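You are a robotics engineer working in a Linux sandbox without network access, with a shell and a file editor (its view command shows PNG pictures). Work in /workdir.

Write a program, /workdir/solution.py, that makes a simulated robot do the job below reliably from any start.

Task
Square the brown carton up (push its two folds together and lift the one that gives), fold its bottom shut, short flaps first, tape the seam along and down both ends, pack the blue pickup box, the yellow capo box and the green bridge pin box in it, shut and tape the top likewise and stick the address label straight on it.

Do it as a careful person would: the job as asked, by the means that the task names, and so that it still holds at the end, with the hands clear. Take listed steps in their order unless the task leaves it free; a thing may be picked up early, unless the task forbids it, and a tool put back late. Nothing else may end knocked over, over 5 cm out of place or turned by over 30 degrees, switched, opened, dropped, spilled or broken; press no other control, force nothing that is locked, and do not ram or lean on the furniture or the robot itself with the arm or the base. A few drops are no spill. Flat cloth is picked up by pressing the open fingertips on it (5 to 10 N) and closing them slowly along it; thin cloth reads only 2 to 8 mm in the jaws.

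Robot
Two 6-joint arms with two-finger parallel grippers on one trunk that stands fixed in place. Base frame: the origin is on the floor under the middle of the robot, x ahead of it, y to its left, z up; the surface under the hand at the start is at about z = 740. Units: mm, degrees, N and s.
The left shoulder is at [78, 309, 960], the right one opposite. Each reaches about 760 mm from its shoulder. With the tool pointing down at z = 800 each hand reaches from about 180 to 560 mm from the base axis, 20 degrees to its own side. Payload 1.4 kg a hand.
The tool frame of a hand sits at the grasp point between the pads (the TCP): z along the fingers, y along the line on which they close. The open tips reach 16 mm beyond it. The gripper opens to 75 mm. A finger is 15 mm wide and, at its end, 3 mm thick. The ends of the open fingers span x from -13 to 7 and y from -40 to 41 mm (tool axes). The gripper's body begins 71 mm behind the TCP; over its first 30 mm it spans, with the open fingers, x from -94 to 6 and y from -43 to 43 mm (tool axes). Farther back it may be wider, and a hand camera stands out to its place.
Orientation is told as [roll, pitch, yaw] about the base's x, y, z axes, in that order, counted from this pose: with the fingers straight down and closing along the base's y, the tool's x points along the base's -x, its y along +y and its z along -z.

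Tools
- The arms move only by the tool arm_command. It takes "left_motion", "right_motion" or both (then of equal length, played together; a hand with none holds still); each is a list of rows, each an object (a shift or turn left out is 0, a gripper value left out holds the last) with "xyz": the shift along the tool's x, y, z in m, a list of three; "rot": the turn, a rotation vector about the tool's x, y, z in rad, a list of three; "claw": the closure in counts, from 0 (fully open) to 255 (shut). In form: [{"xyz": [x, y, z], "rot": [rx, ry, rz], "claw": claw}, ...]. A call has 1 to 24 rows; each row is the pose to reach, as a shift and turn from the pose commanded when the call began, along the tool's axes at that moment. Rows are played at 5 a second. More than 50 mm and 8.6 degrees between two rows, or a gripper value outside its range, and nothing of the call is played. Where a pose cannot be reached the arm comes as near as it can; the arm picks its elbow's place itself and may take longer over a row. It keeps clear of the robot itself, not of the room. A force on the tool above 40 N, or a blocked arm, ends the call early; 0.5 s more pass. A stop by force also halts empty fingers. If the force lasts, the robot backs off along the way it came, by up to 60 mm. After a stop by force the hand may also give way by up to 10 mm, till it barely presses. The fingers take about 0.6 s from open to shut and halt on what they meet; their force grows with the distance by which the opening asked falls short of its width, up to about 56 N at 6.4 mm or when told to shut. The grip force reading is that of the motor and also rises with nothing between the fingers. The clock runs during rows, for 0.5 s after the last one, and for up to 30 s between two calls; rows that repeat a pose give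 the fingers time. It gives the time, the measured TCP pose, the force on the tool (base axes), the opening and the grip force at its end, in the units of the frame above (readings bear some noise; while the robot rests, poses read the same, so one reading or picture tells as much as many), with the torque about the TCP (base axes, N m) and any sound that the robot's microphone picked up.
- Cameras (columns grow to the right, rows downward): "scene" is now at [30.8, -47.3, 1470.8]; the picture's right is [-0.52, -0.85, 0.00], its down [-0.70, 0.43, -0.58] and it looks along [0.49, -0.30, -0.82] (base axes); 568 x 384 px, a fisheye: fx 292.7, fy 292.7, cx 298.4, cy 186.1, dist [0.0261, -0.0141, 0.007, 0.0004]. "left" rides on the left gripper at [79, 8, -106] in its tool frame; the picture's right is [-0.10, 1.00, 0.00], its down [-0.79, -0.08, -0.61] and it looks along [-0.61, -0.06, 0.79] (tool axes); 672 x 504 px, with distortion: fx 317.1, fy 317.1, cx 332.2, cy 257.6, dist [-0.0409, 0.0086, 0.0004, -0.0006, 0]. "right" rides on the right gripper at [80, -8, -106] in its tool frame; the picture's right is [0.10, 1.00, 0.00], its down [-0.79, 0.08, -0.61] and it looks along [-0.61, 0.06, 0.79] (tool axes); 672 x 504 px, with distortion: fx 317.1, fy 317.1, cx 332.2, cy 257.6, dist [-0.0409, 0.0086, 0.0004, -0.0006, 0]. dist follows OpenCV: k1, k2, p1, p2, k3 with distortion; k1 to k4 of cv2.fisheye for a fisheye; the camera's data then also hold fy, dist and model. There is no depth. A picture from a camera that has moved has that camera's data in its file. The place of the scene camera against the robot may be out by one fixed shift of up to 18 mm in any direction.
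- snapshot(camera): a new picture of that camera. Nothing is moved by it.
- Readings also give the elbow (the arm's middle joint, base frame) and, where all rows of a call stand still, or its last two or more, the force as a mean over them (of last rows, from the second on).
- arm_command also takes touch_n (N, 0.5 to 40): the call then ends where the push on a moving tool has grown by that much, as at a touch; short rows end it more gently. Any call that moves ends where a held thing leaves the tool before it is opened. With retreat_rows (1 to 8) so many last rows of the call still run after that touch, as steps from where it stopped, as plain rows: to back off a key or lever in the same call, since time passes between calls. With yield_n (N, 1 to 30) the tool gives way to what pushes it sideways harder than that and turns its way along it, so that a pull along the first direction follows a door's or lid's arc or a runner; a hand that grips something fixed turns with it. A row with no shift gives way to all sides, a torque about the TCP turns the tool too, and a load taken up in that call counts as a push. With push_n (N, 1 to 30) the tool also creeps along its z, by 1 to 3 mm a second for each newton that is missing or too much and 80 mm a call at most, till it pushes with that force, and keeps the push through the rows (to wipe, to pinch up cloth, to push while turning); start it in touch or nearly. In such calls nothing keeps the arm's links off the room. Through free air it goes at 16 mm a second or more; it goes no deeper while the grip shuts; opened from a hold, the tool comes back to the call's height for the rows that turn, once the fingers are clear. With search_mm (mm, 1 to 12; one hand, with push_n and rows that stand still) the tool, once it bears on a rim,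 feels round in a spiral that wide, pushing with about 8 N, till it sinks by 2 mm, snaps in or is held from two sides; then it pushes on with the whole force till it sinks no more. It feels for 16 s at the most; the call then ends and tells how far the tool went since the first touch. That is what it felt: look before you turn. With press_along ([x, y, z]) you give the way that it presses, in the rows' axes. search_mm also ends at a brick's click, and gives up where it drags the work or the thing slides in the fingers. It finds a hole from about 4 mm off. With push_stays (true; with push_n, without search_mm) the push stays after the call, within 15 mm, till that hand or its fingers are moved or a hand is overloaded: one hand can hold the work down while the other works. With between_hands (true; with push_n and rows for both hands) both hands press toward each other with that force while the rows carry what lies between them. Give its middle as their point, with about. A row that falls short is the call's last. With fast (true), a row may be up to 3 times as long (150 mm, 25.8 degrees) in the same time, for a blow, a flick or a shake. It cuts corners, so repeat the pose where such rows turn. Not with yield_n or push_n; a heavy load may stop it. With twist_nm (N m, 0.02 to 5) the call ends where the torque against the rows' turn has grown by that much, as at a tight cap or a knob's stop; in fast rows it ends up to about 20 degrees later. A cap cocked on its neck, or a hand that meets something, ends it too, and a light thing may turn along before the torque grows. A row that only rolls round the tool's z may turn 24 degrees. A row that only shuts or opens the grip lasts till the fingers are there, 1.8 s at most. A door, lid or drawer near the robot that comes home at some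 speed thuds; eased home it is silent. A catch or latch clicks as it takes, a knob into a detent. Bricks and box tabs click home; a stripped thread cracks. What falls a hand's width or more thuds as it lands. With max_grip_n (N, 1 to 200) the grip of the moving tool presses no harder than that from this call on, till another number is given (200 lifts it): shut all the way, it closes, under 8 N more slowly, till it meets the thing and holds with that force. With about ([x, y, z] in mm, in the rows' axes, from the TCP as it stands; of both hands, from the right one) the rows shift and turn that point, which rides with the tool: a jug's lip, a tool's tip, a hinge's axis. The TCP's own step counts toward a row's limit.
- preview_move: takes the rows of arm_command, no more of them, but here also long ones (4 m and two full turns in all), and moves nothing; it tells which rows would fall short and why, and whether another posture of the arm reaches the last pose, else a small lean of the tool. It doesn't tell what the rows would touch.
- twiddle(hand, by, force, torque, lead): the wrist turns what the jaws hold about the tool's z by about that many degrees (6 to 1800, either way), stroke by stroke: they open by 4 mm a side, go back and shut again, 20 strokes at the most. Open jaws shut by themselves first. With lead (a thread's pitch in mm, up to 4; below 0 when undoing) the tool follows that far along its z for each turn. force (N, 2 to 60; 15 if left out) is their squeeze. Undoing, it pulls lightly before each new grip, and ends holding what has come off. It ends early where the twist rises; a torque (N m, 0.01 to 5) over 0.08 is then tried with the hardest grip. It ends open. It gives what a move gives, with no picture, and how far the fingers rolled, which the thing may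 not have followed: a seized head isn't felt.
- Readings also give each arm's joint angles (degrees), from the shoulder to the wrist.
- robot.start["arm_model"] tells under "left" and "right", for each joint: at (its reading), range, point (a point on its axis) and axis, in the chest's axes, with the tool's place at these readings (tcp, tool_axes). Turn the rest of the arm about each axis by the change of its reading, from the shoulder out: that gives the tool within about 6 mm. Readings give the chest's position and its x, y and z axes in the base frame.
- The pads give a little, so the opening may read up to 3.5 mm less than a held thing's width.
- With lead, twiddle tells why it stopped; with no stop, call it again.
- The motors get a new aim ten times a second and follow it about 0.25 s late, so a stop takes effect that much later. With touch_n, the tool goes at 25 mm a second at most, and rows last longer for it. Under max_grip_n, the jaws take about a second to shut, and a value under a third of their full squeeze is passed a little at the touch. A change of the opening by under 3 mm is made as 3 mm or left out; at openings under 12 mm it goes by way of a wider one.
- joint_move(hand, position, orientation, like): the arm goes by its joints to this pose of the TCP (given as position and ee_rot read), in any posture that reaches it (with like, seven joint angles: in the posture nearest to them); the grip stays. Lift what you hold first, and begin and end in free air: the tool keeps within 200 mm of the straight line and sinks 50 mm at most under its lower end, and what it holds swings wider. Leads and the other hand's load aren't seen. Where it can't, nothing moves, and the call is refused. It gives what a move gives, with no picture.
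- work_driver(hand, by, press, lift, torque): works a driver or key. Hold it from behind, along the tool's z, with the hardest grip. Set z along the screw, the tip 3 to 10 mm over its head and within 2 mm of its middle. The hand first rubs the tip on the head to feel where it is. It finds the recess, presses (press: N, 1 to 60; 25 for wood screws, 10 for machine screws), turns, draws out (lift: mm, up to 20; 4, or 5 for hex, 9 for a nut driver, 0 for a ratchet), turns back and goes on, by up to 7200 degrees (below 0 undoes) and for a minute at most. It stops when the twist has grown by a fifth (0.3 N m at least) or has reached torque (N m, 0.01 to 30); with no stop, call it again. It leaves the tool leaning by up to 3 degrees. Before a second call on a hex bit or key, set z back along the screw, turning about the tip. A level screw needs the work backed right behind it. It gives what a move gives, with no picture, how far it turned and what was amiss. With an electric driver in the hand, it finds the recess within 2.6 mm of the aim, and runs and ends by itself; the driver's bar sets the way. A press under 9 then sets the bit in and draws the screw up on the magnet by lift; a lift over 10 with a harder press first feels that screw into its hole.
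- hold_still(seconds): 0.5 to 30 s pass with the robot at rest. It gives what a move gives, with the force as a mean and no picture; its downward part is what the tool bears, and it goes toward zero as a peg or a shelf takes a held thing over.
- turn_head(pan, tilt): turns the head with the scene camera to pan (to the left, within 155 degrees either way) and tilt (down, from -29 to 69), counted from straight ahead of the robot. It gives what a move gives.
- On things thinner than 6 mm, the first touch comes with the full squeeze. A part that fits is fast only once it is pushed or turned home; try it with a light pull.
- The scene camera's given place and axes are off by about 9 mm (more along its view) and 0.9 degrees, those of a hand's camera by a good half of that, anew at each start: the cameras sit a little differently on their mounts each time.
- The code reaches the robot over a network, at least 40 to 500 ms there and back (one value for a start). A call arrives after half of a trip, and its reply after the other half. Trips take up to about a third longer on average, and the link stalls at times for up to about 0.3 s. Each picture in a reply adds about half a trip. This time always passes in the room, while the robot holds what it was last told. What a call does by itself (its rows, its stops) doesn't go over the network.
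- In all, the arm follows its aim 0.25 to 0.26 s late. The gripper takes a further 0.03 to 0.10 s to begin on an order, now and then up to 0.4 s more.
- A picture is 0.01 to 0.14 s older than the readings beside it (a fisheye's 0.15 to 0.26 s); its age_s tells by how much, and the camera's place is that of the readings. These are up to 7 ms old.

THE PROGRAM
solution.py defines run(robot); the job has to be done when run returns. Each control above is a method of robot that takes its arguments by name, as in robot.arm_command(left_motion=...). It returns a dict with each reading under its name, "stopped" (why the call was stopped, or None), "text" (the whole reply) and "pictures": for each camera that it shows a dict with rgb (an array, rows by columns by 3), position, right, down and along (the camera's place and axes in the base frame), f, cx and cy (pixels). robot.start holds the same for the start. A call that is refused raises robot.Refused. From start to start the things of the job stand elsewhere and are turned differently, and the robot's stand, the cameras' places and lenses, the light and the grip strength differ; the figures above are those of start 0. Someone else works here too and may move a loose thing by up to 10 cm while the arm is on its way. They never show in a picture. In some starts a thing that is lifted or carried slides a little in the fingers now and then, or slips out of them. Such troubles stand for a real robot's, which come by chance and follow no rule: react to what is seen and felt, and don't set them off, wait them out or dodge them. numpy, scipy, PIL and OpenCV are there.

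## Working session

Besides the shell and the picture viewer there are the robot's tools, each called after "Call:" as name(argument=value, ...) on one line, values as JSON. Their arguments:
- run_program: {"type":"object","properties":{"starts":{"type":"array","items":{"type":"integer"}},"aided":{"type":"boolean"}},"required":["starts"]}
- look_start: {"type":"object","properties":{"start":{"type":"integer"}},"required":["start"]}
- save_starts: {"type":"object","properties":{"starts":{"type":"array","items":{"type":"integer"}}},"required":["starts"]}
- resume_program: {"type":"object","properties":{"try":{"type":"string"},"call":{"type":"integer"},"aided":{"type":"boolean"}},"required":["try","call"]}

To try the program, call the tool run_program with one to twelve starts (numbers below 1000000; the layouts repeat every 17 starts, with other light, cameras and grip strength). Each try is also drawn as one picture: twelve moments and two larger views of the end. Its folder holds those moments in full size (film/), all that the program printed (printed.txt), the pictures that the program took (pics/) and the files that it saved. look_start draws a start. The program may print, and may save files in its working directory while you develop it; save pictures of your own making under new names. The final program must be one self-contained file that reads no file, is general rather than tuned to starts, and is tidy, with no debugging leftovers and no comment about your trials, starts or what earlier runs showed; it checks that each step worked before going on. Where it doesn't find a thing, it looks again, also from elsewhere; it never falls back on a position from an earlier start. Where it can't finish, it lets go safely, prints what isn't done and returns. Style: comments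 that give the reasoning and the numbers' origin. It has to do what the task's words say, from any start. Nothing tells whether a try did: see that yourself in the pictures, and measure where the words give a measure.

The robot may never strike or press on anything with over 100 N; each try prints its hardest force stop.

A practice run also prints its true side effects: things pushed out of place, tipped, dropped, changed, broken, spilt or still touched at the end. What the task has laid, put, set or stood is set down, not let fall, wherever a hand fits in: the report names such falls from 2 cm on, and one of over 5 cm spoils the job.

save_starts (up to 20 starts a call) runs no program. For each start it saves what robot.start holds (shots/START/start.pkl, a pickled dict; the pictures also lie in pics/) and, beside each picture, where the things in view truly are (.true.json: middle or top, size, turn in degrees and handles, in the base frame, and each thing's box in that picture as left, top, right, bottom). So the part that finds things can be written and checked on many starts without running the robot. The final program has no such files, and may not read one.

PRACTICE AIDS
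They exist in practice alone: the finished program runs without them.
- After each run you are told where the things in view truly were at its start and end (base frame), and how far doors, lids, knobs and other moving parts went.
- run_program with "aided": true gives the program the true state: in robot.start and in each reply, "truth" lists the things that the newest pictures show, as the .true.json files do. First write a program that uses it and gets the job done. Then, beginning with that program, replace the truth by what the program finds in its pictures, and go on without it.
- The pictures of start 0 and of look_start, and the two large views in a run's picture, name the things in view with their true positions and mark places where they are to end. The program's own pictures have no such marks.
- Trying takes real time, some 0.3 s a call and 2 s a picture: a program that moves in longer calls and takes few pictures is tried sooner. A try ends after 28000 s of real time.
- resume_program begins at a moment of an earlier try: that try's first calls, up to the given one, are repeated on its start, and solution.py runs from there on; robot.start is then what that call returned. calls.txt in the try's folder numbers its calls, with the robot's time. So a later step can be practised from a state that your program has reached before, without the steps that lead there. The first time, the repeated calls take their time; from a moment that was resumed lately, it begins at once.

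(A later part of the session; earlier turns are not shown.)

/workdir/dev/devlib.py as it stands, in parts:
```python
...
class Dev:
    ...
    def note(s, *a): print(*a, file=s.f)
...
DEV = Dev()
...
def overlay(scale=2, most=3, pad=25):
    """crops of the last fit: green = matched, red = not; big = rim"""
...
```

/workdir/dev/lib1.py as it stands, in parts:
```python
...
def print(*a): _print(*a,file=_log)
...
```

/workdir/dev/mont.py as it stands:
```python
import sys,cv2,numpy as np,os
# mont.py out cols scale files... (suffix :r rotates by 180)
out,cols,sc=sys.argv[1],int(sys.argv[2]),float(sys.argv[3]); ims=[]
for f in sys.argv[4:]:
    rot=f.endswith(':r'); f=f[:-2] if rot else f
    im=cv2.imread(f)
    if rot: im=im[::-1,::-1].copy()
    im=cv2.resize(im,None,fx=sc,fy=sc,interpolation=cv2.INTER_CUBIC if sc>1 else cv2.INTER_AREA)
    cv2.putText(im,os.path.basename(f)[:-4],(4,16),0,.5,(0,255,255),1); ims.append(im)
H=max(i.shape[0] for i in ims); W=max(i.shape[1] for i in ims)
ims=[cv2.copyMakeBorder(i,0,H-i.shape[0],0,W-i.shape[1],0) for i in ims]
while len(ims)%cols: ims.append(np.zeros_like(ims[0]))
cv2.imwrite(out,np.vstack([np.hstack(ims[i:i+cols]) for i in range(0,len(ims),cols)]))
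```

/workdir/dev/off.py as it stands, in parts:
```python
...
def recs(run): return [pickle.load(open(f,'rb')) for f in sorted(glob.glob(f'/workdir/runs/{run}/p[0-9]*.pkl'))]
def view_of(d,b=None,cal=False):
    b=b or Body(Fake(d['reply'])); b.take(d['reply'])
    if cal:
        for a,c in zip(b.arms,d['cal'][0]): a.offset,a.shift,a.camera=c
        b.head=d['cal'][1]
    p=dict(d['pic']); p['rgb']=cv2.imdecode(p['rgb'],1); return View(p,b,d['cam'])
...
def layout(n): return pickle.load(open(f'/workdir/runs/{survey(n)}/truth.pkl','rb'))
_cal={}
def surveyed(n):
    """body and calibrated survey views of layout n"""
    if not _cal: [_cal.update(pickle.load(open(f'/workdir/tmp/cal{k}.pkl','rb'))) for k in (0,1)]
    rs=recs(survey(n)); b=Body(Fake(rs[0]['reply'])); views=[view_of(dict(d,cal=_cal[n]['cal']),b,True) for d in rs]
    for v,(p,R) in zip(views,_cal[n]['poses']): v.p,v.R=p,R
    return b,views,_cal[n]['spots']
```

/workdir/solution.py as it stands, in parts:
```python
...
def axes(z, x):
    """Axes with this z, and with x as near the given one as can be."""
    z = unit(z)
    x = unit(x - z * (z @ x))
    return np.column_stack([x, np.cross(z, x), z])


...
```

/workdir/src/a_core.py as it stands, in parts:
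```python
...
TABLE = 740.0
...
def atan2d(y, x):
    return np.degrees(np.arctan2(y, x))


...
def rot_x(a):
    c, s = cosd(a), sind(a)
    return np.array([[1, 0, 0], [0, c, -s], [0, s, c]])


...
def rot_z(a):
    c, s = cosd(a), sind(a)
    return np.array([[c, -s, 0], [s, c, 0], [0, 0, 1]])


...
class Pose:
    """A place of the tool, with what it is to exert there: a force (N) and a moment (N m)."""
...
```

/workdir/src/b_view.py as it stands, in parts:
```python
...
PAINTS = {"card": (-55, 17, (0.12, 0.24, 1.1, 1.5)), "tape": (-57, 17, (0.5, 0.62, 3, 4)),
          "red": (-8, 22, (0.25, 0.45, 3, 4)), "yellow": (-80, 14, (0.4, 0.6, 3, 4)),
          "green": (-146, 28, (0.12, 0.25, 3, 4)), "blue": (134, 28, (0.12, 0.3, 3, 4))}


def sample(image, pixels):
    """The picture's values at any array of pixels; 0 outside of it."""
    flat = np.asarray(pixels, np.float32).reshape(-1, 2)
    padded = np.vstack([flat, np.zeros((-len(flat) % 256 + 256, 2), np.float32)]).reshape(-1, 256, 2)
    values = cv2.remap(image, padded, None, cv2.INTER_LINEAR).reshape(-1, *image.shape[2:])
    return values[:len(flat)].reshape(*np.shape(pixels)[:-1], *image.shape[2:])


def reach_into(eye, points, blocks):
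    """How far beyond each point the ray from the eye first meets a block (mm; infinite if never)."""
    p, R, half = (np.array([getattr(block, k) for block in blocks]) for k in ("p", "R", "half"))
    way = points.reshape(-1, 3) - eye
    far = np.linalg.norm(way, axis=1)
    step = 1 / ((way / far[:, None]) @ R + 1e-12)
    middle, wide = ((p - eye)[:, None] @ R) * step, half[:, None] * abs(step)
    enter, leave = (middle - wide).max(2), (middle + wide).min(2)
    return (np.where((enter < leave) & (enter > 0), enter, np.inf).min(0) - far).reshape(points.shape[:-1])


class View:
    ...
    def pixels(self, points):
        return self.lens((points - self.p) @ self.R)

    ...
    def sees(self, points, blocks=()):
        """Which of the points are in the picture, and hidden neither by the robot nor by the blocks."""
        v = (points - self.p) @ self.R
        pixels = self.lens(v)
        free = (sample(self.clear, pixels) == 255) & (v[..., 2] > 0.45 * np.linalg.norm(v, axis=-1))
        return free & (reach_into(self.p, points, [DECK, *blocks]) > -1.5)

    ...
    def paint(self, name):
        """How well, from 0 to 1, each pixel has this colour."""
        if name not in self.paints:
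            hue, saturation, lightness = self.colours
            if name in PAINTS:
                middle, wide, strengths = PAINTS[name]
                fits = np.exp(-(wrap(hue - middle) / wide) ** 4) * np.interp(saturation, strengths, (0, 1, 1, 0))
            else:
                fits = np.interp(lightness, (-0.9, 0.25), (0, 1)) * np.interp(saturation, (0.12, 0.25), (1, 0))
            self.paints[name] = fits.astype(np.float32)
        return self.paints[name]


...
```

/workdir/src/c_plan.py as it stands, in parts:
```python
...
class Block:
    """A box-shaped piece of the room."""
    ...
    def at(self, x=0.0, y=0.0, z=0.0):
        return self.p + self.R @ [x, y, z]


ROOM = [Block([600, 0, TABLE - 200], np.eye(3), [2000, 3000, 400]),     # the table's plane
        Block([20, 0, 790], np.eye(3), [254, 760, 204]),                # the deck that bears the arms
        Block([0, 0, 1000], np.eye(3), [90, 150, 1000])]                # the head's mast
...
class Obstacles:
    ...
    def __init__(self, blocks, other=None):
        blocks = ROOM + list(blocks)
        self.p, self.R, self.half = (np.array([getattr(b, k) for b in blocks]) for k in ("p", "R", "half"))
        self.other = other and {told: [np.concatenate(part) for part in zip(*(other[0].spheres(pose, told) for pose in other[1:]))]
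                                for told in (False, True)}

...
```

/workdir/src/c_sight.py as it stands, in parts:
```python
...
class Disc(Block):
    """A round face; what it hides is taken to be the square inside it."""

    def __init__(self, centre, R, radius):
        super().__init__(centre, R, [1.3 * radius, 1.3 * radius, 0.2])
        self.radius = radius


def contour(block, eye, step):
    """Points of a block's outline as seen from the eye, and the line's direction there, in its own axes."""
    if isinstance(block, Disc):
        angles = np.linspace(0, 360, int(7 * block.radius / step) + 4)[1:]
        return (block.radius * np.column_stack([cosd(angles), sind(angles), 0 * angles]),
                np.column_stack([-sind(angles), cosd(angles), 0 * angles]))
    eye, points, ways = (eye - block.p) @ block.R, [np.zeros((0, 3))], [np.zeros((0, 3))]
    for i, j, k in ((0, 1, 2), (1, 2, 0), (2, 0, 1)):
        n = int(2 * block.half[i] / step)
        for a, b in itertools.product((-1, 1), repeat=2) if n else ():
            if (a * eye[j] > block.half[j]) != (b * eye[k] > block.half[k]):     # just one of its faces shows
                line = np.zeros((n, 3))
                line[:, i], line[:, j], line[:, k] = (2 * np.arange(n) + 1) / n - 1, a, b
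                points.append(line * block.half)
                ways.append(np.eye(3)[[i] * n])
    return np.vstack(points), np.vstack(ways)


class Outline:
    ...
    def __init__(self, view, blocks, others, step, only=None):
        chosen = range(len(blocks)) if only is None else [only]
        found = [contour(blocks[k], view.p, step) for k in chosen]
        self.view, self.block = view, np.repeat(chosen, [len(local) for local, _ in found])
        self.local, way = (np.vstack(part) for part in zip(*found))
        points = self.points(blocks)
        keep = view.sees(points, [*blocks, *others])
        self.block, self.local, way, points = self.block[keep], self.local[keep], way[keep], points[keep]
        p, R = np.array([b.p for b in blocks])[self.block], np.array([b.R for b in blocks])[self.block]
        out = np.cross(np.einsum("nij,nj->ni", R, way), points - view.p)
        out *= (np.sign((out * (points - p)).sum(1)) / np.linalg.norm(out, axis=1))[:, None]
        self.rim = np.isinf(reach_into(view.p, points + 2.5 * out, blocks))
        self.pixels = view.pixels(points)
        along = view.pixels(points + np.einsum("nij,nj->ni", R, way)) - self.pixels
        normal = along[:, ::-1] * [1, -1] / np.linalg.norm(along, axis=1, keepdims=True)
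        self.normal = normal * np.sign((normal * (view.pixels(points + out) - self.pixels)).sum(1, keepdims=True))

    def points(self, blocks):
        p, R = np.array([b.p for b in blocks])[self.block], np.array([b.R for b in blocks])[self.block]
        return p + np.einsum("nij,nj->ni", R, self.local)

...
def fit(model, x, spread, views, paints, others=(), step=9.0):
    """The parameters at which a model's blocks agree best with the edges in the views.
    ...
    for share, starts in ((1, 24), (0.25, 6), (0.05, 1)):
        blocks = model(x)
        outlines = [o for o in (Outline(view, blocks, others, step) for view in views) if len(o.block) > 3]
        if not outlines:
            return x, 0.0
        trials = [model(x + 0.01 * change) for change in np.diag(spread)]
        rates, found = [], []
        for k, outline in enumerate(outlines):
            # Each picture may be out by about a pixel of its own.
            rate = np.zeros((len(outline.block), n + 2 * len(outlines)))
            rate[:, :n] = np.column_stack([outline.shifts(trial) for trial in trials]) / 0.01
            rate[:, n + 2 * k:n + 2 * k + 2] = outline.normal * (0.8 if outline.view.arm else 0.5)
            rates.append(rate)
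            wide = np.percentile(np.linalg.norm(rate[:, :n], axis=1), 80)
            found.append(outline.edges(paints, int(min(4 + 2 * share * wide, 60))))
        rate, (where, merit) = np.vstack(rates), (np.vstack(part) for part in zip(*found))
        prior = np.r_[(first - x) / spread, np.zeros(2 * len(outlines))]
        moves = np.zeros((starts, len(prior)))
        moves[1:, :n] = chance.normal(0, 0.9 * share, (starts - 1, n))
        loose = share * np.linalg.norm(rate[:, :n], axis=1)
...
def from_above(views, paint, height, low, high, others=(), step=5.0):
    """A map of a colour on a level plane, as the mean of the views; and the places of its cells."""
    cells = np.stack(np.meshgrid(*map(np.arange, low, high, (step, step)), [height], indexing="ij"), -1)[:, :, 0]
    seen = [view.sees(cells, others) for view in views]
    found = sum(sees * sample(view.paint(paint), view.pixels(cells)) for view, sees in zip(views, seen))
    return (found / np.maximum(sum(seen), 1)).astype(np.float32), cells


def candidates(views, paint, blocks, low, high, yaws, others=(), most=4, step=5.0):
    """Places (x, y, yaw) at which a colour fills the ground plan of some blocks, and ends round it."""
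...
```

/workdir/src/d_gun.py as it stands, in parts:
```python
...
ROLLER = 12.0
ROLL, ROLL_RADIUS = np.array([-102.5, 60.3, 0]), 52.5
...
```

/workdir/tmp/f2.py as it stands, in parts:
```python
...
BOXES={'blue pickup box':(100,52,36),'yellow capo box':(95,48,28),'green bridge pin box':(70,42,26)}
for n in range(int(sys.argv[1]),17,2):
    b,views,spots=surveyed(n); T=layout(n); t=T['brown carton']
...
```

```bash
cd /workdir; python - <<'EOF'
s=open('src/c_sight.py').read()
s=s.replace('''    """A round face; what it hides is taken to be the square inside it."""

    def __init__(self, centre, R, radius):
        super().__init__(centre, R, [1.3 * radius, 1.3 * radius, 0.2])
        self.radius = radius
''','''    """A round face; what it hides is taken to be a square within it."""
    ROUND = 1.5     # its radius over half of that square's side

    def __init__(self, centre, R, radius):
        super().__init__(centre, R, [2 * radius / self.ROUND] * 2 + [0.2])
''')
s=s.replace('''    """Points of a block's outline as seen from the eye, and the line's direction there, in its own axes."""
    if isinstance(block, Disc):
        angles = np.linspace(0, 360, int(7 * block.radius / step) + 4)[1:]
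        return (block.radius * np''','''    """Points of a block's outline as seen from the eye (in its half sizes), and the line's direction there."""
    if isinstance(block, Disc):
        angles = np.linspace(0, 360, int(10 * block.half[0] / step) + 4)[1:]
        return (block.ROUND * np''').replace("points.append(line * block.half)","points.append(line)")
s=s.replace('''        p, R = np.array([b.p for b in blocks])[self.block], np.array([b.R for b in blocks])[self.block]
        out =''','''        p, R, _ = (part[self.block] for part in stacked(blocks))
        out =''').replace('''        p, R = np.array([b.p for b in blocks])[self.block], np.array([b.R for b in blocks])[self.block]
        return p + np.einsum("nij,nj->ni", R, self.local)''','''        p, R, half = (part[self.block] for part in stacked(blocks))
        return p + np.einsum("nij,nj->ni", R, half * self.local)''')
open('src/c_sight.py','w').write(s)
s=open('src/b_view.py').read()
s=s.replace('''    p, R, half = (np.array([getattr(block, k) for block in blocks]) for k in ("p", "R", "half"))
''','''    p, R, half = stacked(blocks)
''').replace('''def reach_into(''','''def stacked(blocks):
    return [np.array([getattr(block, key) for block in blocks]) for key in ("p", "R", "half")]


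def reach_into(''')
open('src/b_view.py','w').write(s)
s=open('src/c_plan.py').read()
s=s.replace('''        blocks = ROOM + list(blocks)
        self.p, self.R, self.half = (np.array([getattr(b, k) for b in blocks]) for k in ("p", "R", "half"))
''','''        self.p, self.R, self.half = stacked(ROOM + list(blocks))
''')
open('src/c_plan.py','w').write(s)
EOF
sed -i 's/in range(int(sys.argv\[1\]),17,2)/in map(int,sys.argv[1:])/' tmp/f2.py; dev/py tmp/f2.py 0 5 8; grep -n "def run" -A25 runs/051_start3/solution.py 2>/dev/null | head -40; ls runs/051_start3 | head -40 | tr '\n' ' '; python dev/mont.py tmp/m.jpg 4 0.5 runs/051_start3/v0{06,09,13,17,20,23,26,29}r.jpg $(ls runs/07[38]_start11/v*r.jpg | head -4)
```

```text
 0 C [1.5 -4.6] 0.1 dz 0.3 [1.1 0.2] q0.96 | [0.9 -0.6] -0.3 dz-0.3 d-0.3 | [1. -0.7] -0.5 dz-1.2 d-0.3 | [0.5 -0.9] 0.4 dz-1.5 d-0.4 | L [0.6 -1.6] -0.3 dz-1.7 [0.3 0.4] q1.00
 5 C [-8.9 -1.7] -0.8 dz 5.2 [0.7 0.1] q0.98 | [2.4 0.8] -0.3 dz0.2 d-0.5 | [2.2 0.2] -0.4 dz-0.1 d-0.4 | [1.7 -1.5] -0.1 dz-2.2 d-0.5 | L [1.5 -2.6] -0.8 dz-2.7 [0.4 0.5] q0.99
 8 C [-13.1  3.4] -0.1 dz 4.7 [1. -0.3] q0.96 | [0.1 0.7] 0.1 dz0.6 d-0.3 | [-0.2 0.8] 0.2 dz-1.3 d-0.3 | [-0.1 0.6] 0.1 dz-1.1 d-0.3 | L [0.8 1.5] 0.5 dz-3.0 [0.5 0.1] q1.00
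1162:def run(robot):
1163-    job = Job(DEV.hook(robot)); b = job.body; L, R = b.arms; DEV.quiet = True
1164-    job.carton = Carton([345,-100,743.5], rot_z(-76), 2); job.things['g'] = [Block([342,-463,769], rot_z(5), [307,125,58])]
1165-    job.things['leaflet'] = [Block(job.carton.at(0,290,130), job.carton.R@rot_x(-20), [380,10,280])]
1166-    head = np.array([474.6, -486.5, 769.])
1167-    for eye, r in [([458.0, -487.0, 958.0], 140), ([375.0, -487.0, 942.0], 110), ([475.0, -406.0, 941.0], 50), ([475.0, -567.0, 941.0], 10), ([448.0, -333.0, 878.0], 40), ([542.0, -370.0, 903.0], 0), ([363.0, -393.0, 891.0], 30), ([421.0, -633.0, 878.0], 0), ([524.0, -487.0, 953.0], 90), ([569.0, -432.0, 925.0], 100)]:
1168-        job.travel({R: aimed(np.array(eye) + 15*Z, head, r, R)}, exact=False); b.grip({R: 75}); b.look('right')
calls.txt film film.png log.txt p003.pkl p006.pkl p009.pkl p013.pkl p017.pkl p020.pkl p023.pkl p026.pkl p029.pkl p032.pkl pics printed.txt solution.py states.pkl v003r.jpg v006r.jpg v009r.jpg v013r.jpg v017r.jpg v020r.jpg v023r.jpg v026r.jpg v029r.jpg v032r.jpg 
```

View /workdir/tmp/m.jpg

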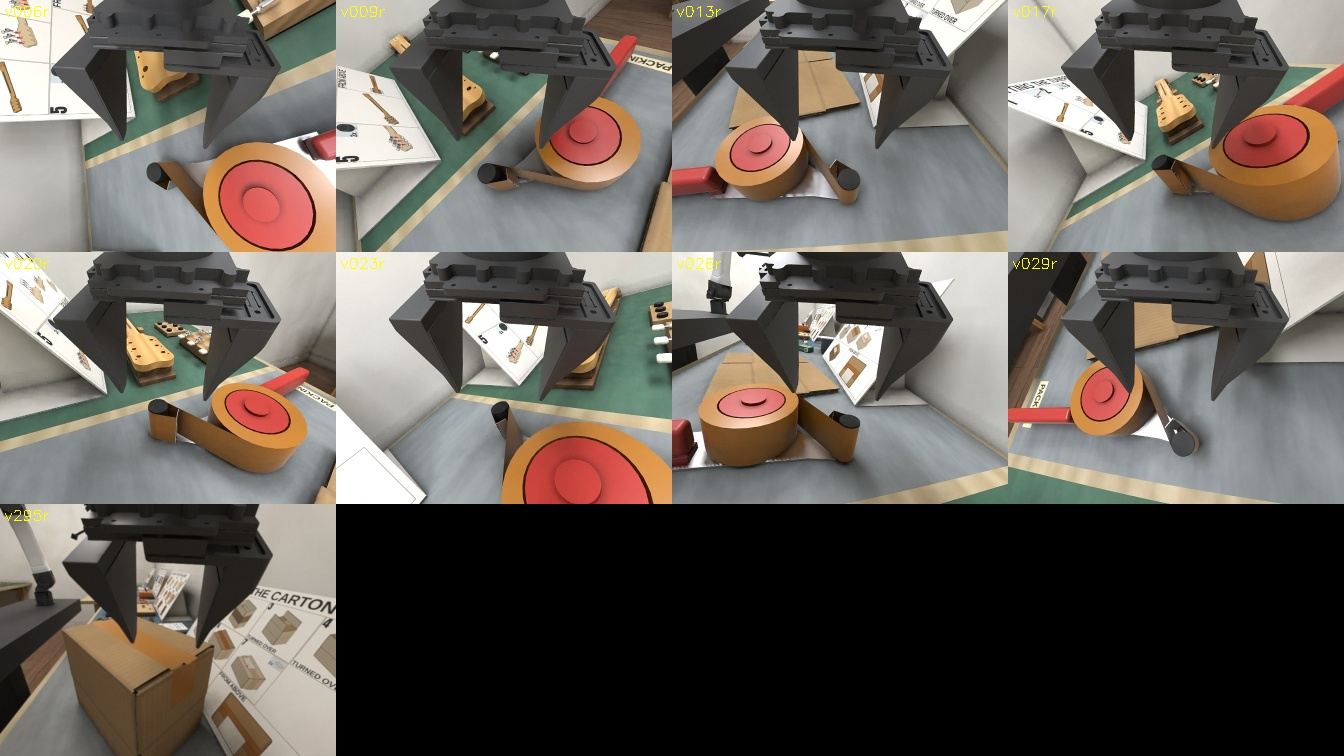

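```bash
cd /workdir; cat > tmp/f3.py <<'EOF'
from off import *
import off
np.set_printoptions(precision=1)
b,views,spots=surveyed(3); T=layout(3); t=T['red tape gun']
views=[v for v in views if v.name!='left']+[view_of(dict(d,cal=off._cal[3]['cal']),b,True) for d in recs('051_start3')]
R=rot_z(t['yaw']); p=np.array(t['centre'])+R@[141.5,-50.3,-1]+[9,10,-2.5]
def model(x):
    G=Pose(x[:3],rot_z(x[3])); at=lambda v:G.p+G.R@v
    return [Disc(at([*ROLL[:2],24]),G.R,x[4]),Disc(at([*ROLL[:2],x[5]]),G.R,x[6]),Block(at([x[7],x[8],x[9]]),G.R,x[10:13]),Disc(at([x[15],x[16],x[13]]),G.R,x[14]),Disc(at([*ROLL[:2],x[17]]),G.R,x[18])]
PAINTS['dark']=(0,999,(-1,0,.15,.3))
x0=[*p,t['yaw'],52.5,25,35,-228,32,0,135,22,32,26,12,0,0,31,14]
x,q=fit(model,x0,[4,4,3,2,2,2,2,4,2,3,6,3,4,2,1,2,2,2,2],views,['card','red','red','dark','red'],step=6)
print(q,x[:3]-p,x[3]-t['yaw']); print(dict(zip('roll_r hub_z hub_r hx hy hz hl hw hh roller_z roller_r rx ry knob_z knob_r'.split(),x[4:].round(1).tolist()))); print(DEV.fitted[3])
a=overlay(most=9); cv2.imwrite('/workdir/tmp/m.jpg',np.vstack([a[:,:1320],a[:,1320:2640],a[:,2640:]]))
EOF
dev/py tmp/f3.py
```

```text
0.8526522593320236 [ 1.5 -2.9  1.4] 0.14702223962330674
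{'roll_r': 53.6, 'hub_z': 23.9, 'hub_r': 37.5, 'hx': -228.1, 'hy': 33.4, 'hz': 0.1, 'hl': 128.8, 'hw': 20.6, 'hh': 27.8, 'roller_z': 24.4, 'roller_r': 11.9, 'rx': 1.8, 'ry': 0.6, 'knob_z': 28.0, 'knob_r': 13.8}
[0.2 0.3 0.2 0.2 0.1 0.1 0.1 0.4 0.3 0.3 0.8 0.3 0.5 0.2 0.1 0.2 0.3 0.2 0.1]
```

View /workdir/tmp/m.jpg

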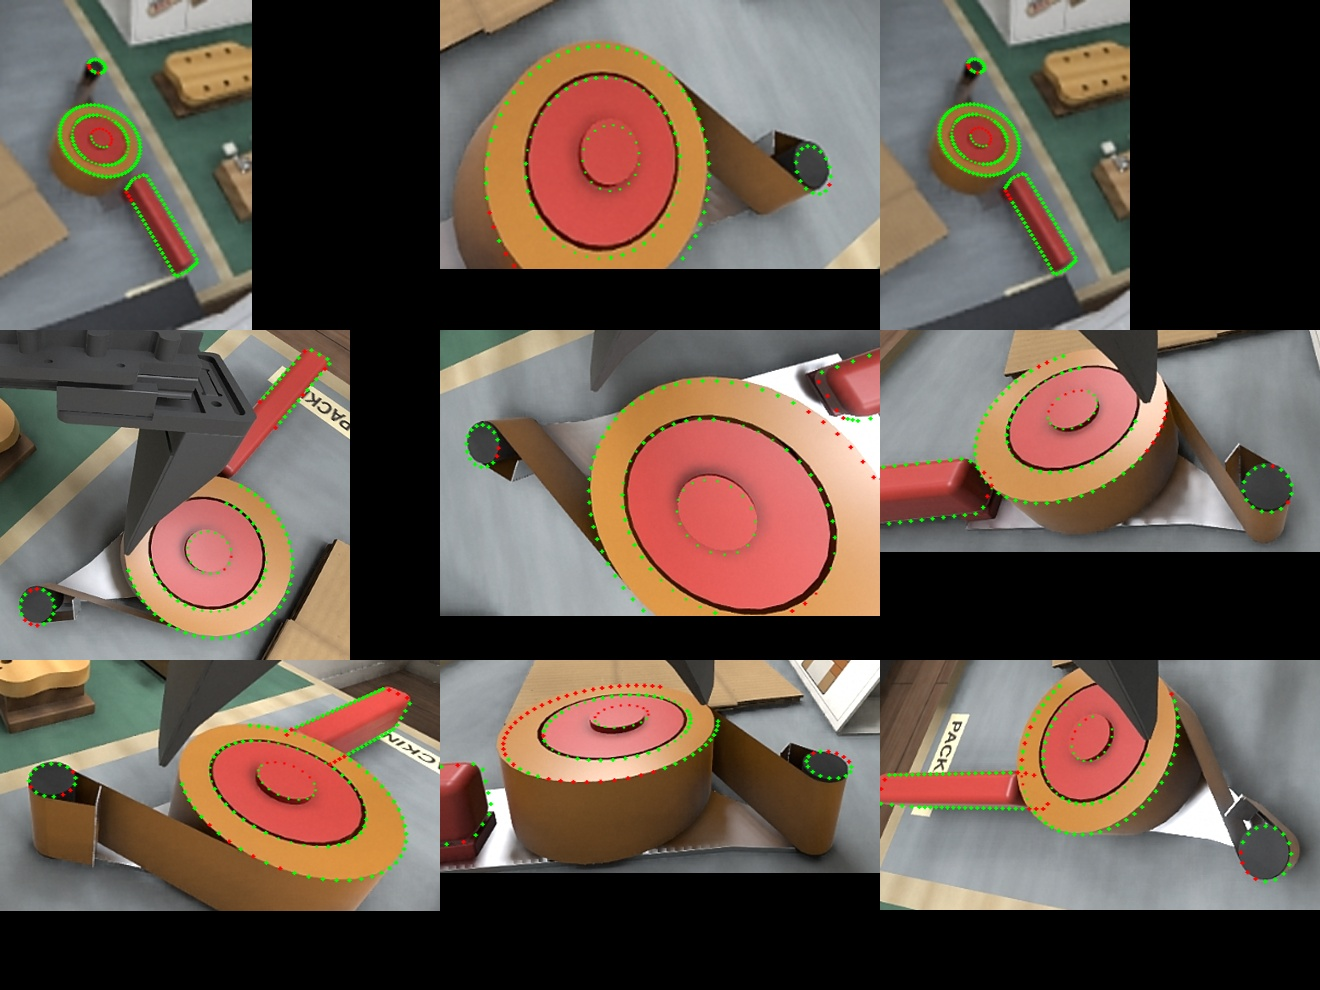

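```bash
cd /workdir; python - <<'EOF'
s=open('src/c_sight.py').read()
s=s.replace('''            # Each picture may be out by about a pixel of its own.
''','''            # Each picture may be out by a shift of its own: a hand's camera by 0.15 degrees and 0.7 mm.
            far = np.linalg.norm(outline.points(blocks) - outline.view.p, axis=1, keepdims=True)
''').replace("outline.normal * (0.8 if outline.view.arm else 0.5)","outline.normal * (np.hypot(0.8, 220 / far) if outline.view.arm else 0.5)")
s+='''

def best_fit(model, starts, spread, views, paints, others=(), step=9.0, ample=0.8):
    """The best of the fits from several starts, which are tried until one is ample."""
    best = (None, 0.0)
    for start in starts:
        best = max(best, fit(model, start, spread, views, paints, others, step), key=lambda found: found[1])
        if best[1] > ample:
            break
    return best
'''
open('src/c_sight.py','w').write(s)
s=open('src/b_view.py').read()
s=s.replace('''            else:
                fits = np.interp(lightness, (-0.9, 0.25), (0, 1)) * np.interp(saturation, (0.12, 0.25), (1, 0))
''','''            else:
                fits = np.interp(lightness, *SHADES[name]) * np.interp(saturation, (0.12, 0.25), (1, 0))
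''').replace('''

def sample(''','''SHADES = {"white": ((-0.9, 0.25), (0, 1)), "dark": ((-0.8, -0.3), (1, 0))}     # by the log of the brightness


def sample(''')
open('src/b_view.py','w').write(s)
EOF
cat > src/d_things.py <<'EOF'


# ------------------------------------------------------------ finding the things
# Each finder returns what it found, or None. near is where the thing was last; without it, or if the
# thing is no longer there, the whole of the area is searched.

BOXES = {"blue pickup box": (100, 52, 36), "yellow capo box": (95, 48, 28), "green bridge pin box": (70, 42, 26)}
LABEL, LABEL_HEIGHT = (76, 114, 0.2), 75.0
AREA = ((170, -750), (760, 350))    # what the arms reach of the table
SURE = 0.6      # a fit is believed if this share of its rim is seen; true ones have 0.8 or more, false ones 0.4


def yaw_of(R):
    return atan2d(R[1, 0], R[0, 0])


def find_box(views, name, others, near=None, floor=TABLE):
    """A box standing on any of its faces, with x along its length and z up."""
    paint, size = name.split()[0], BOXES[name]

    def place(sides, starts, rise=2.0):
        def model(x):
            return [Block([x[0], x[1], floor + sides[2] / 2 + x[3]], rot_z(x[2]), sides)]
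        x, share = best_fit(model, ([*start, 0] for start in starts), [6, 6, 6, rise], views, [paint], others, 7)
        DEV.note('box', name, sides, x, round(share, 2))  #dev
        return share, model(x)[0] if share else None

    best = place(2 * near.half, [[*near.p[:2], yaw_of(near.R)]]) if near else (0, None)
    for i, j, k in ((0, 1, 2), (0, 2, 1), (1, 2, 0)):
        if best[0] < 0.75:
            sides = (size[i], size[j], size[k])
            plan = [Block([0, 0, floor + sides[2] / 2], np.eye(3), sides)]
            starts = candidates(views, paint, plan, *AREA, np.arange(0, 180, 12), others, 3)
            best = max(best, place(sides, starts), key=lambda found: found[0])
    return best[1] if best[0] > SURE else None


def gun_marks(gun):
    """What the fits know of the gun: the top of its roll, hub, knob and roller, and the handle."""
    def at(x, y, z):
        return gun.p + gun.R @ [x, y, z]
    return [Disc(at(*ROLL[:2], 24), gun.R, 53), Disc(at(*ROLL[:2], 24.5), gun.R, 37), Disc(at(*ROLL[:2], 28.5), gun.R, 13.8),
            Disc(at(1, 0, 24.5), gun.R, ROLLER), Block(at(-228, 33, 0), gun.R, [130, 21, 29])]


GUN_PAINTS = ["card", "red", "red", "dark", "red"]


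def find_gun(views, others, near=None):
    """The gun lying on its plate."""
    def lying(x):
        return Pose(np.array([x[0], x[1], TABLE + 28 + x[3]]) - rot_z(x[2]) @ ROLL, rot_z(x[2]))

    def starts():
        if near:
            yield [*(near.p + near.R @ ROLL)[:2], yaw_of(near.R), 0]
        red = [Block([0, 0, TABLE + 45], np.eye(3), [62, 62, 1]), Block([-126, -27, 0], np.eye(3), [130, 24, 1])]
        for start in candidates(views, "red", red, *AREA, np.arange(-180, 180, 8), others, 3):
            yield [*start, 0]

    x, share = best_fit(lambda x: gun_marks(lying(x)), starts(), [7, 7, 4, 2], views, GUN_PAINTS, others, 7, 0.7)
    DEV.note('gun', x, round(share, 2))  #dev
    return lying(x) if share > SURE else None


def find_label(views, others, near=None):
    """The label on its feeder, with y pointing away from its free end."""
    def model(x):
        return [Block([x[0], x[1], TABLE + LABEL_HEIGHT + x[3]], rot_z(x[2]), LABEL)]

    def starts():
        if near:
            yield [*near.p[:2], yaw_of(near.R), 0]
        for start in candidates(views, "white", model([0, 0, 0, 0]), (420, -150), AREA[1], np.arange(-150, -29, 8), others, 3):
            yield [*start, 0]

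    x, share = best_fit(model, starts(), [6, 6, 5, 2], views, ["white"], others, 7)
    DEV.note('label', x, round(share, 2))  #dev
    return model(x)[0] if share > SURE + 0.1 else None


def feeder_under(label):
    return Block(label.at(y=27, z=-LABEL_HEIGHT / 2), label.R, [120, 118, LABEL_HEIGHT])


def find_leaflet(spots):
    """The leaflet behind the carton: the plane, leaning back by 27 degrees, that holds most of the raised spots."""
    spots = spots[(spots[:, 2] > TABLE + 20) & (spots[:, 0] > 400) & (spots[:, 1] < 250) & (spots[:, 1] > -650)]
    best = (0, None, None)
    for yaw in np.arange(-120, -60, 1.0):
        R = rot_z(yaw) @ rot_x(-27)
        depth = spots @ R[:, 1]
        on = abs(depth - depth[:, None]) < 4
        best = max(best, (on.sum(1).max(), R, spots[on[on.sum(1).argmax()]]), key=lambda found: found[0])
    _, R, on = best
    left = np.percentile(on @ R[:, 0], 2) - 18       # the print begins so far from its edge
    across, depth = left + 210, np.median(on @ R[:, 1])
    return Block(R @ [across, depth, (TABLE + 133 - depth * R[2, 1]) / R[2, 2]], R, [430, 4, 297])


def find_station(views, others):
    """x of the table's front edge and y of the station's left border, from the blue mat beyond that border."""
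    blue, cells = from_above(views, "blue", TABLE, (130, -50), (620, 500), others)
    along = np.median(blue[cells[:, 0, 0] > 400], 0)
    j = 5 + np.argmax([np.minimum(along[j:j + 5], 0.6).mean() - along[:j].max() - along[j - 5:j].mean() for j in range(5, len(along) - 5)])
    strip = blue[:, j + 1:j + 5].mean(1)
    i = np.argmax(np.convolve(strip, np.ones(6) / 6, "valid") > 0.4)
    return cells[i, 0, 0] - 12, cells[0, j, 1] - 10
EOF
cat > tmp/f4.py <<'EOF'
from off import *
DEV.note=lambda *a:log.append(a[-1]); out={}
for n in range(int(sys.argv[1]),17,2):
    b,views,spots=surveyed(n); T=layout(n); log=[]; t0=time.time(); views=views[:-1]
    B={k:find_box(views,k,[]) for k in BOXES}; off=np.mean([B[k].p-T[k]['centre'] for k in B],0); t1=time.time()
    g=find_gun(views,[]); l=find_label(views,[]); lf=find_leaflet(spots-off[2]*Z); st=find_station(views,list(B.values()))
    tg=T.get('red tape gun'); tl=T.get('carton leaflet')
    print(n,off,'gun',g and (g.p+g.R@[-141.5,50.3,1]-off-(tg['centre'] if tg else 0),round(yaw_of(g.R)-(tg['yaw'] if tg else 0),1)),'lab',l and l.p-off-T['address label']['centre'],
          'leaf',(lf.p-off*[1,1,0]).round(),round(yaw_of(lf.R)),tl and (tl['centre'][:2],tl['yaw']),'st',(st-off[:2]).round(),log,round(t1-t0),round(time.time()-t1),flush=True)
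EOF
export OMP_NUM_THREADS=1 OPENBLAS_NUM_THREADS=1; (dev/py tmp/f4.py 0 > tmp/o1 & dev/py tmp/f4.py 1 > tmp/o2; wait); cat tmp/o1 tmp/o2 | sed 's/np.float64//g; s/array//g; s/\[ */[/g; s/  */ /g'
```

```text
0 [2.8 -5.1 -1.4] gun (([-5.7, 0.7, 2.8]), (-0.2)) lab [-1.5 -1.1 0.4] leaf [641. -200. 873.] -99 ([657.0, -208.0], -99.0) st [190. 160.] [(0.87), (0.87), (0.92), (0.86), (1.0)] 3 2
2 [7.5 -4.7 -5.2] gun (([-5.2, 1.5, 3. ]), (0.4)) lab [-3.3 -1.3 -0.5] leaf [766. -161. 873.] -90 None st [291. 255.] [(0.79), (0.87), (0.85), (0.93), (0.99)] 3 2
1 [-6. 4.7 0.2] gun (([-1.5, 0. , 1.2]), (0.8)) lab [-0.2 -0.4 -1.5] leaf [623. -253. 873.] -93 ([641.0, -260.0], -90.0) st [144. 155.] [(0.86), (0.87), (0.91), (0.9), (1.0)] 3 2Traceback (most recent call last):
  File "/workdir/tmp/f4.py", line 5, in <module>
    B={k:find_box(views,k,[]) for k in BOXES}; off=np.mean([B[k].p-T[k]['centre'] for k in B],0); t1=time.time()
                                                            ^^^^^^
AttributeError: 'NoneType' object has no attribute 'p'
Traceback (most recent call last):
  File "/workdir/tmp/f4.py", line 5, in <module>
    B={k:find_box(views,k,[]) for k in BOXES}; off=np.mean([B[k].p-T[k]['centre'] for k in B],0); t1=time.time()
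                                                            ^^^^^^
AttributeError: 'NoneType' object has no attribute 'p'
```

```bash
cd /workdir; cat > tmp/f5.py <<'EOF'
from off import *
ims=[]
for n in (3,4):
    b,views,spots=surveyed(n); T=layout(n); views=views[:-1]
    for k in BOXES:
        if find_box(views,k,[]) is None:
            print(T[k]); plan,cells=from_above(views,k.split()[0],758,*AREA); ims.append(cv2.resize(plan[::-1,::-1],None,fx=3,fy=3)*255)
            print(candidates(views,k.split()[0],[Block([0,0,758],np.eye(3),BOXES[k])],*AREA,np.arange(0,180,12)))
cv2.imwrite('tmp/m.png',np.hstack(ims))
EOF
dev/py tmp/f5.py | sed 's/np.float64//g'
```

```text
box blue pickup box (100, 52, 36) [243.4 200.4  86.1  -1.4] 0.47
box blue pickup box (100, 36, 52) [246.8 193.7  81.2  -0.9] 0.43
box blue pickup box (52, 36, 100) [241.1 152.7  -3.1   1.5] 0.26
{'name': 'blue pickup box', 'centre': [238.0, 213.0, 758.0], 'size': [100.0, 52.0, 36.0], 'yaw': -95.0, 'tilt': 0, 'foot_top_z': [740.0, 776.0], 'n': 43}
[[(245.0), (195.0), np.int64(84)], [(240.0), (190.0), np.int64(108)], [(245.0), (195.0), np.int64(60)], [(240.0), (170.0), np.int64(84)]]
box yellow capo box (95, 48, 28) [378.6 114.3  92.5  -2.9] 0.84
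box green bridge pin box (70, 42, 26) [483.3 141.5 139.2  -3.5] 0.94
box blue pickup box (100, 52, 36) [305.4 342.7  -0.7   1.8] 0.47
box blue pickup box (100, 36, 52) [366.2 263.5 139.4   0.6] 0.53
box blue pickup box (52, 36, 100) [271.6 347.4  92.7  -0.1] 0.31
{'name': 'blue pickup box', 'centre': [379.0, 268.0, 758.0], 'size': [100.0, 52.0, 36.0], 'yaw': -40.0, 'tilt': 0, 'foot_top_z': [740.0, 776.0], 'n': 43}
[[(305.0), (340.0), np.int64(24)], [(610.0), (340.0), np.int64(72)], [(375.0), (260.0), np.int64(168)], [(620.0), (330.0), np.int64(24)]]
box yellow capo box (95, 48, 28) [343.9 152.8   9.3   2.1] 0.84
box green bridge pin box (70, 42, 26) [532.9 132.5  54.1  -0.1] 0.93[ WARN:0@7.693] global loadsave.cpp:1063 imwrite_ Unsupported depth image for selected encoder is fallbacked to CV_8U.
```

View /workdir/tmp/m.png

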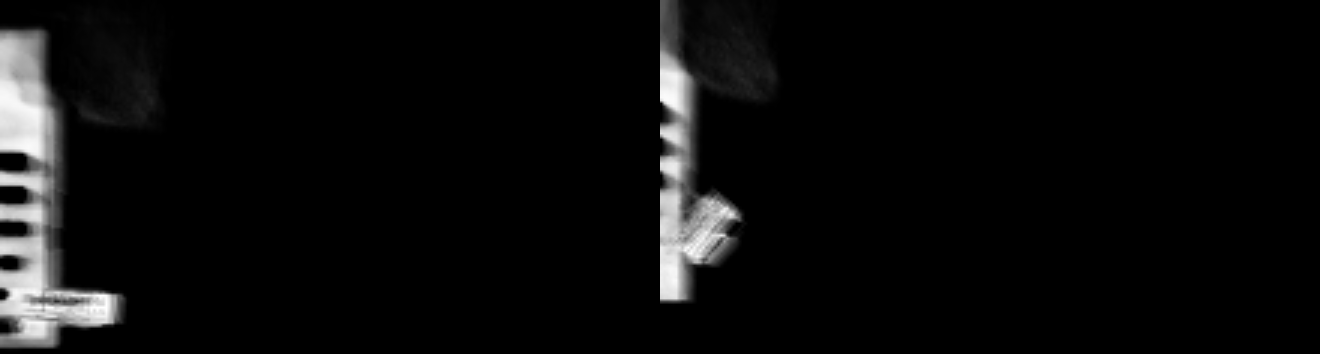

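```bash
cd /workdir; cat > tmp/f6.py <<'EOF'
from off import *
np.set_printoptions(precision=2)
H={}
for n in (0,3,4,7,8,12):
    b,views,spots=surveyed(n); T=layout(n); t=T['blue pickup box']; views=views[:-1]
    off=find_box(views,'yellow capo box',[]).p-T['yellow capo box']['centre']; st=find_station(views,[])
    g=np.array(list(itertools.product(np.linspace(-45,45,19),np.linspace(-22,22,9),[18])))@rot_z(t['yaw']).T+t['centre']+off
    m=np.array(list(itertools.product(np.linspace(st[0]+150,st[0]+450,40),st[1]+np.array([20,28,36]),[740])))
    for k,P in (('box',g),('mat',m)):
        for v in views:
            ok=v.sees(P)
            if ok.mean()>.7:
                c=np.array([sample(ch,v.pixels(P[ok])) for ch in v.colours]).T; c=c[(c[:,1]>.15)&(c[:,0]>90)]
                if len(c)>20: H.setdefault((k,v.name=='scene'),[]).append([np.median(c[:,0]),*np.percentile(c[:,1],[25,50,80]),np.median(c[:,2])])
for k,a in H.items(): print(k,len(a),*np.percentile(a,[3,50,97],axis=0).T)
EOF
dev/py tmp/f6.py | grep -v ^box
```

```text
('box', True) 6 [129.51 131.25 132.59] [0.25 0.27 0.27] [0.31 0.34 0.37] [0.37 0.4  0.47] [-0.51 -0.39 -0.24]
('box', False) 35 [125.82 130.69 134.76] [0.2  0.25 0.39] [0.27 0.41 0.55] [0.32 0.49 0.62] [-0.95 -0.47 -0.17]
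('mat', True) 6 [141.49 141.87 142.2 ] [0.26 0.27 0.27] [0.27 0.28 0.29] [0.29 0.29 0.31] [-0.59 -0.47 -0.39]
('mat', False) 50 [141.22 142.06 142.9 ] [0.25 0.27 0.29] [0.26 0.28 0.3 ] [0.28 0.29 0.32] [-0.76 -0.49 -0.25]
```

```bash
cd /workdir; python - <<'EOF'
s=open('src/b_view.py').read()
s=s.replace('''"blue": (134, 28, (0.12, 0.3, 3, 4))}''','''"blue": (124, 14, (0.1, 0.22, 3, 4)),
          "blue mat": (146, 11, (0.1, 0.22, 3, 4))}''')
open('src/b_view.py','w').write(s)
s=open('src/d_things.py').read()
s=s.replace('from_above(views, "blue", TABLE','from_above(views, "blue mat", TABLE')
open('src/d_things.py','w').write(s)
EOF
export OMP_NUM_THREADS=1 OPENBLAS_NUM_THREADS=1; (dev/py tmp/f4.py 0 > tmp/o1 & dev/py tmp/f4.py 1 > tmp/o2; wait); cat tmp/o1 tmp/o2 | sed 's/np.float64//g; s/array//g; s/\[ */[/g; s/  */ /g; s/[()]//g' | sort -n
```

```text
0 [2.8 -5.1 -1.4] gun [-5.7, 0.7, 2.8], -0.2 lab [-1.5 -1.1 0.4] leaf [641. -200. 873.] -99 [657.0, -208.0], -99.0 st [190. 155.] [0.89, 0.87, 0.92, 0.86, 1.0] 3 2
1 [-6. 4.7 0.2] gun [-1.5, 0. , 1.2], 0.8 lab [-0.2 -0.4 -1.5] leaf [623. -253. 873.] -93 [641.0, -260.0], -90.0 st [144. 155.] [0.88, 0.87, 0.91, 0.9, 1.0] 3 2
2 [7.5 -4.6 -5.2] gun [-5.2, 1.4, 3. ], 0.4 lab [-3.3 -1.3 -0.5] leaf [766. -161. 873.] -90 None st [296. 250.] [0.87, 0.87, 0.85, 0.93, 0.99] 3 2
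3 [8.8 9.6 -2.3] gun [2.4, 0.3, 0.9], 0.6 lab [-1.7 1.5 -0.4] leaf [630. -167. 873.] -89 None st [144. 255.] [0.84, 0.84, 0.94, 0.93, 0.99] 2 2
4 [-8.9 -0.2 1.1] gun [562.6, -436.7, 769.8], -12.0 lab [-1.7 -1.9 -0.2] leaf [689. -76. 873.] -92 None st [242. 310.] [0.85, 0.84, 0.93, 0.88, 0.99] 2 2
5 [-6.2 -1.4 3.2] gun [-8.8, -1.5, 2.5], -0.5 lab [-2.1 -3. -0.5] leaf [665. -149. 873.] -94 None st [199. 256.] [0.86, 0.8, 0.83, 0.9, 0.99] 2 2
6 [-3. -4.1 -1. ] gun [-5.6, 0.3, 4.1], -0.1 lab [-1.9 -0.9 0.2] leaf [720. -205. 873.] -93 None st [241. 209.] [0.94, 0.88, 0.9, 0.93, 0.99] 2 2
8 [-12.5 4.2 3. ] gun [1.9, -3.9, 0.5], 0.8 lab [-0.2 0.9 -1. ] leaf [614. -142. 873.] -91 [621.0, -376.0], -91.0 st [136. 111.] [0.92, 0.88, 0.94, 0.79, 0.99] 3 2
10 [2.7 -5.4 -1.2] gun [-7.2, -0.8, 3.2], -0.2 lab [-3.1 -1.6 1.7] leaf [808. -246. 873.] -90 None st [340. 110.] [0.9, 0.84, 0.88, 0.88, 0.99] 3 2
12 [1.6 3.9 -2.7] gun [-1.1, 0.1, 2.8], 0.7 lab [-1.8 0.5 0.4] leaf [780. -145. 873.] -91 None st [291. 256.] [0.86, 0.83, 0.89, 0.95, 0.99] 2 2
14 [-10.7 2.3 -1.1] gun [-2.2, 0.2, 2.4], 1.2 lab [-2. -0.1 -0.9] leaf [700. -148. 873.] -98 [698.0, -261.0], -98.0 st [239. 158.] [0.9, 0.83, 0.9, 0.89, 0.99] 2 2
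16 [-3.1 -2.2 1. ] gun [-6.4, 0.1, 2.9], -0.4 lab [-2. -2.5 0.2] leaf [720. -171. 873.] -93 None st [291. 257.] [0.84, 0.9, 0.8, 0.94, 0.99] 2 2Traceback (most recent call last):
  File "/workdir/tmp/f4.py", line 5, in <module>
    B={k:find_box(views,k,[]) for k in BOXES}; off=np.mean([B[k].p-T[k]['centre'] for k in B],0); t1=time.time()
                                                            ^^^^^^
AttributeError: 'NoneType' object has no attribute 'p'
```

```bash
cd /workdir; python - <<'EOF'
s=open('src/d_things.py').read()
old=s[s.index("def find_leaflet"):s.index("def find_station")]
new='''def find_leaflet(spots, views):
    """The leaflet behind the carton. Its plane, leaning back by 27 degrees, holds most of the raised spots."""
    spots = spots[(spots[:, 2] > TABLE + 20) & (spots[:, 0] > 400) & (spots[:, 1] < 250) & (spots[:, 1] > -650)]
    best = (0, None, None)
    for yaw in np.arange(-120, -60, 1.0):
        depth = spots @ rot_z(yaw) @ rot_x(-27)[:, 1]
        on = abs(depth - depth[:, None]) < 4
        best = max(best, (on.sum(1).max(), yaw, spots[on[on.sum(1).argmax()]]), key=lambda found: found[0])
    _, yaw, on = best
    across, depth = np.median(on @ rot_z(yaw) @ rot_x(-27), 0)[:2]

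    def model(x):
        R = rot_z(yaw) @ rot_x(-27)
        middle = R @ [across + x[0], depth + x[1], (TABLE + 133 - depth * R[2, 1]) / R[2, 2]]
        return [Block(middle, rot_z(x[2]) @ R, [420, 2, 297])]

    x, share = best_fit(model, ([shift, 0, 0] for shift in (40, 80, 0, 120)), [20, 3, 2], views, ["white"], step=25, ample=0.6)
    DEV.note('leaflet', x, round(share, 2))  #dev
    return model(x)[0]


'''
s=s.replace(old,new)
open('src/d_things.py','w').write(s)
EOF
sed -i 's/find_leaflet(spots-off\[2\]\*Z)/find_leaflet(spots,views)/' tmp/f4.py
cat > tmp/f5.py <<'EOF'
from off import *
b,views,spots=surveyed(7); T=layout(7); views=views[:-1]; ims=[]
for k in BOXES:
    if find_box(views,k,[]) is None:
        t=T[k]; print(t)
        print(candidates(views,k.split()[0],[Block([0,0,758],np.eye(3),BOXES[k])],*AREA,np.arange(0,180,12)))
        print(fit(lambda x:[Block([x[0],x[1],t['centre'][2]+x[3]],rot_z(x[2]),BOXES[k])],[*t['centre'][:2],t['yaw'],0],[4,4,3,2],views,[k.split()[0]],step=7)); ims.append(overlay())
for n in (0,1,8,9,14):
    b,views,spots=surveyed(n); lf=find_leaflet(spots,views); t=layout(n)['carton leaflet']; print(n,lf.p,yaw_of(lf.R),t['centre'],t['yaw'],t['size'])
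    if n in (8,9): ims.append(overlay())
cv2.imwrite('tmp/m.jpg',np.vstack(ims))
EOF
dev/py tmp/f5.py | sed 's/np.float64//g'
```

```text
box blue pickup box (100, 52, 36) [392.7 132.3  88.6   1.7] 0.81
box yellow capo box (95, 48, 28) [533.7 129.3  -4.4  -0.3] 0.87
box green bridge pin box (70, 42, 26) [634.8  44.9 123.   -2.3] 0.49
box green bridge pin box (70, 26, 42) [622.8  43.9  78.8  -1.5] 0.58
box green bridge pin box (42, 26, 70) [624.6  57.3  81.5  -0.2] 0.39
{'name': 'green bridge pin box', 'centre': [631.0, 43.0, 753.0], 'size': [70.0, 42.0, 26.0], 'yaw': 80.0, 'tilt': 0, 'foot_top_z': [740.0, 766.0], 'n': 43}
[[(630.0), (45.0), np.int64(108)], [(635.0), (40.0), np.int64(72)], [(625.0), (45.0), np.int64(132)], [(630.0), (55.0), np.int64(0)]]
(array([630.2,  42.7,  79.6,  -1.8]), (0.9105431309904153))
leaflet [33.7  3.5 -0. ] 0.69
0 [ 647.1 -211.9  871.4] -99.01132979701735 [657.0, -208.0, 873.0] -99.0 [420.0, 193.0, 265.0]
leaflet [43.   7.2  3.3] 0.6
1 [ 622.6 -256.5  869.7] -89.68585769445473 [641.0, -260.0, 873.0] -90.0 [420.0, 193.0, 265.0]
leaflet [45.6 -5.   2.7] 0.74
8 [ 584.6 -370.6  875.3] -90.25408053730885 [621.0, -376.0, 873.0] -91.0 [420.0, 193.0, 265.0]
leaflet [40.6 -5.   0.4] 0.72
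9 [ 557.1 -209.8  875.3] -90.62919906675411 [581.0, -211.0, 873.0] -91.0 [420.0, 193.0, 265.0]
leaflet [41.5 -3.4  0.7] 0.62
14 [ 671.  -256.4  874.5] -97.27650945841089 [698.0, -261.0, 873.0] -98.0 [420.0, 193.0, 265.0]
```

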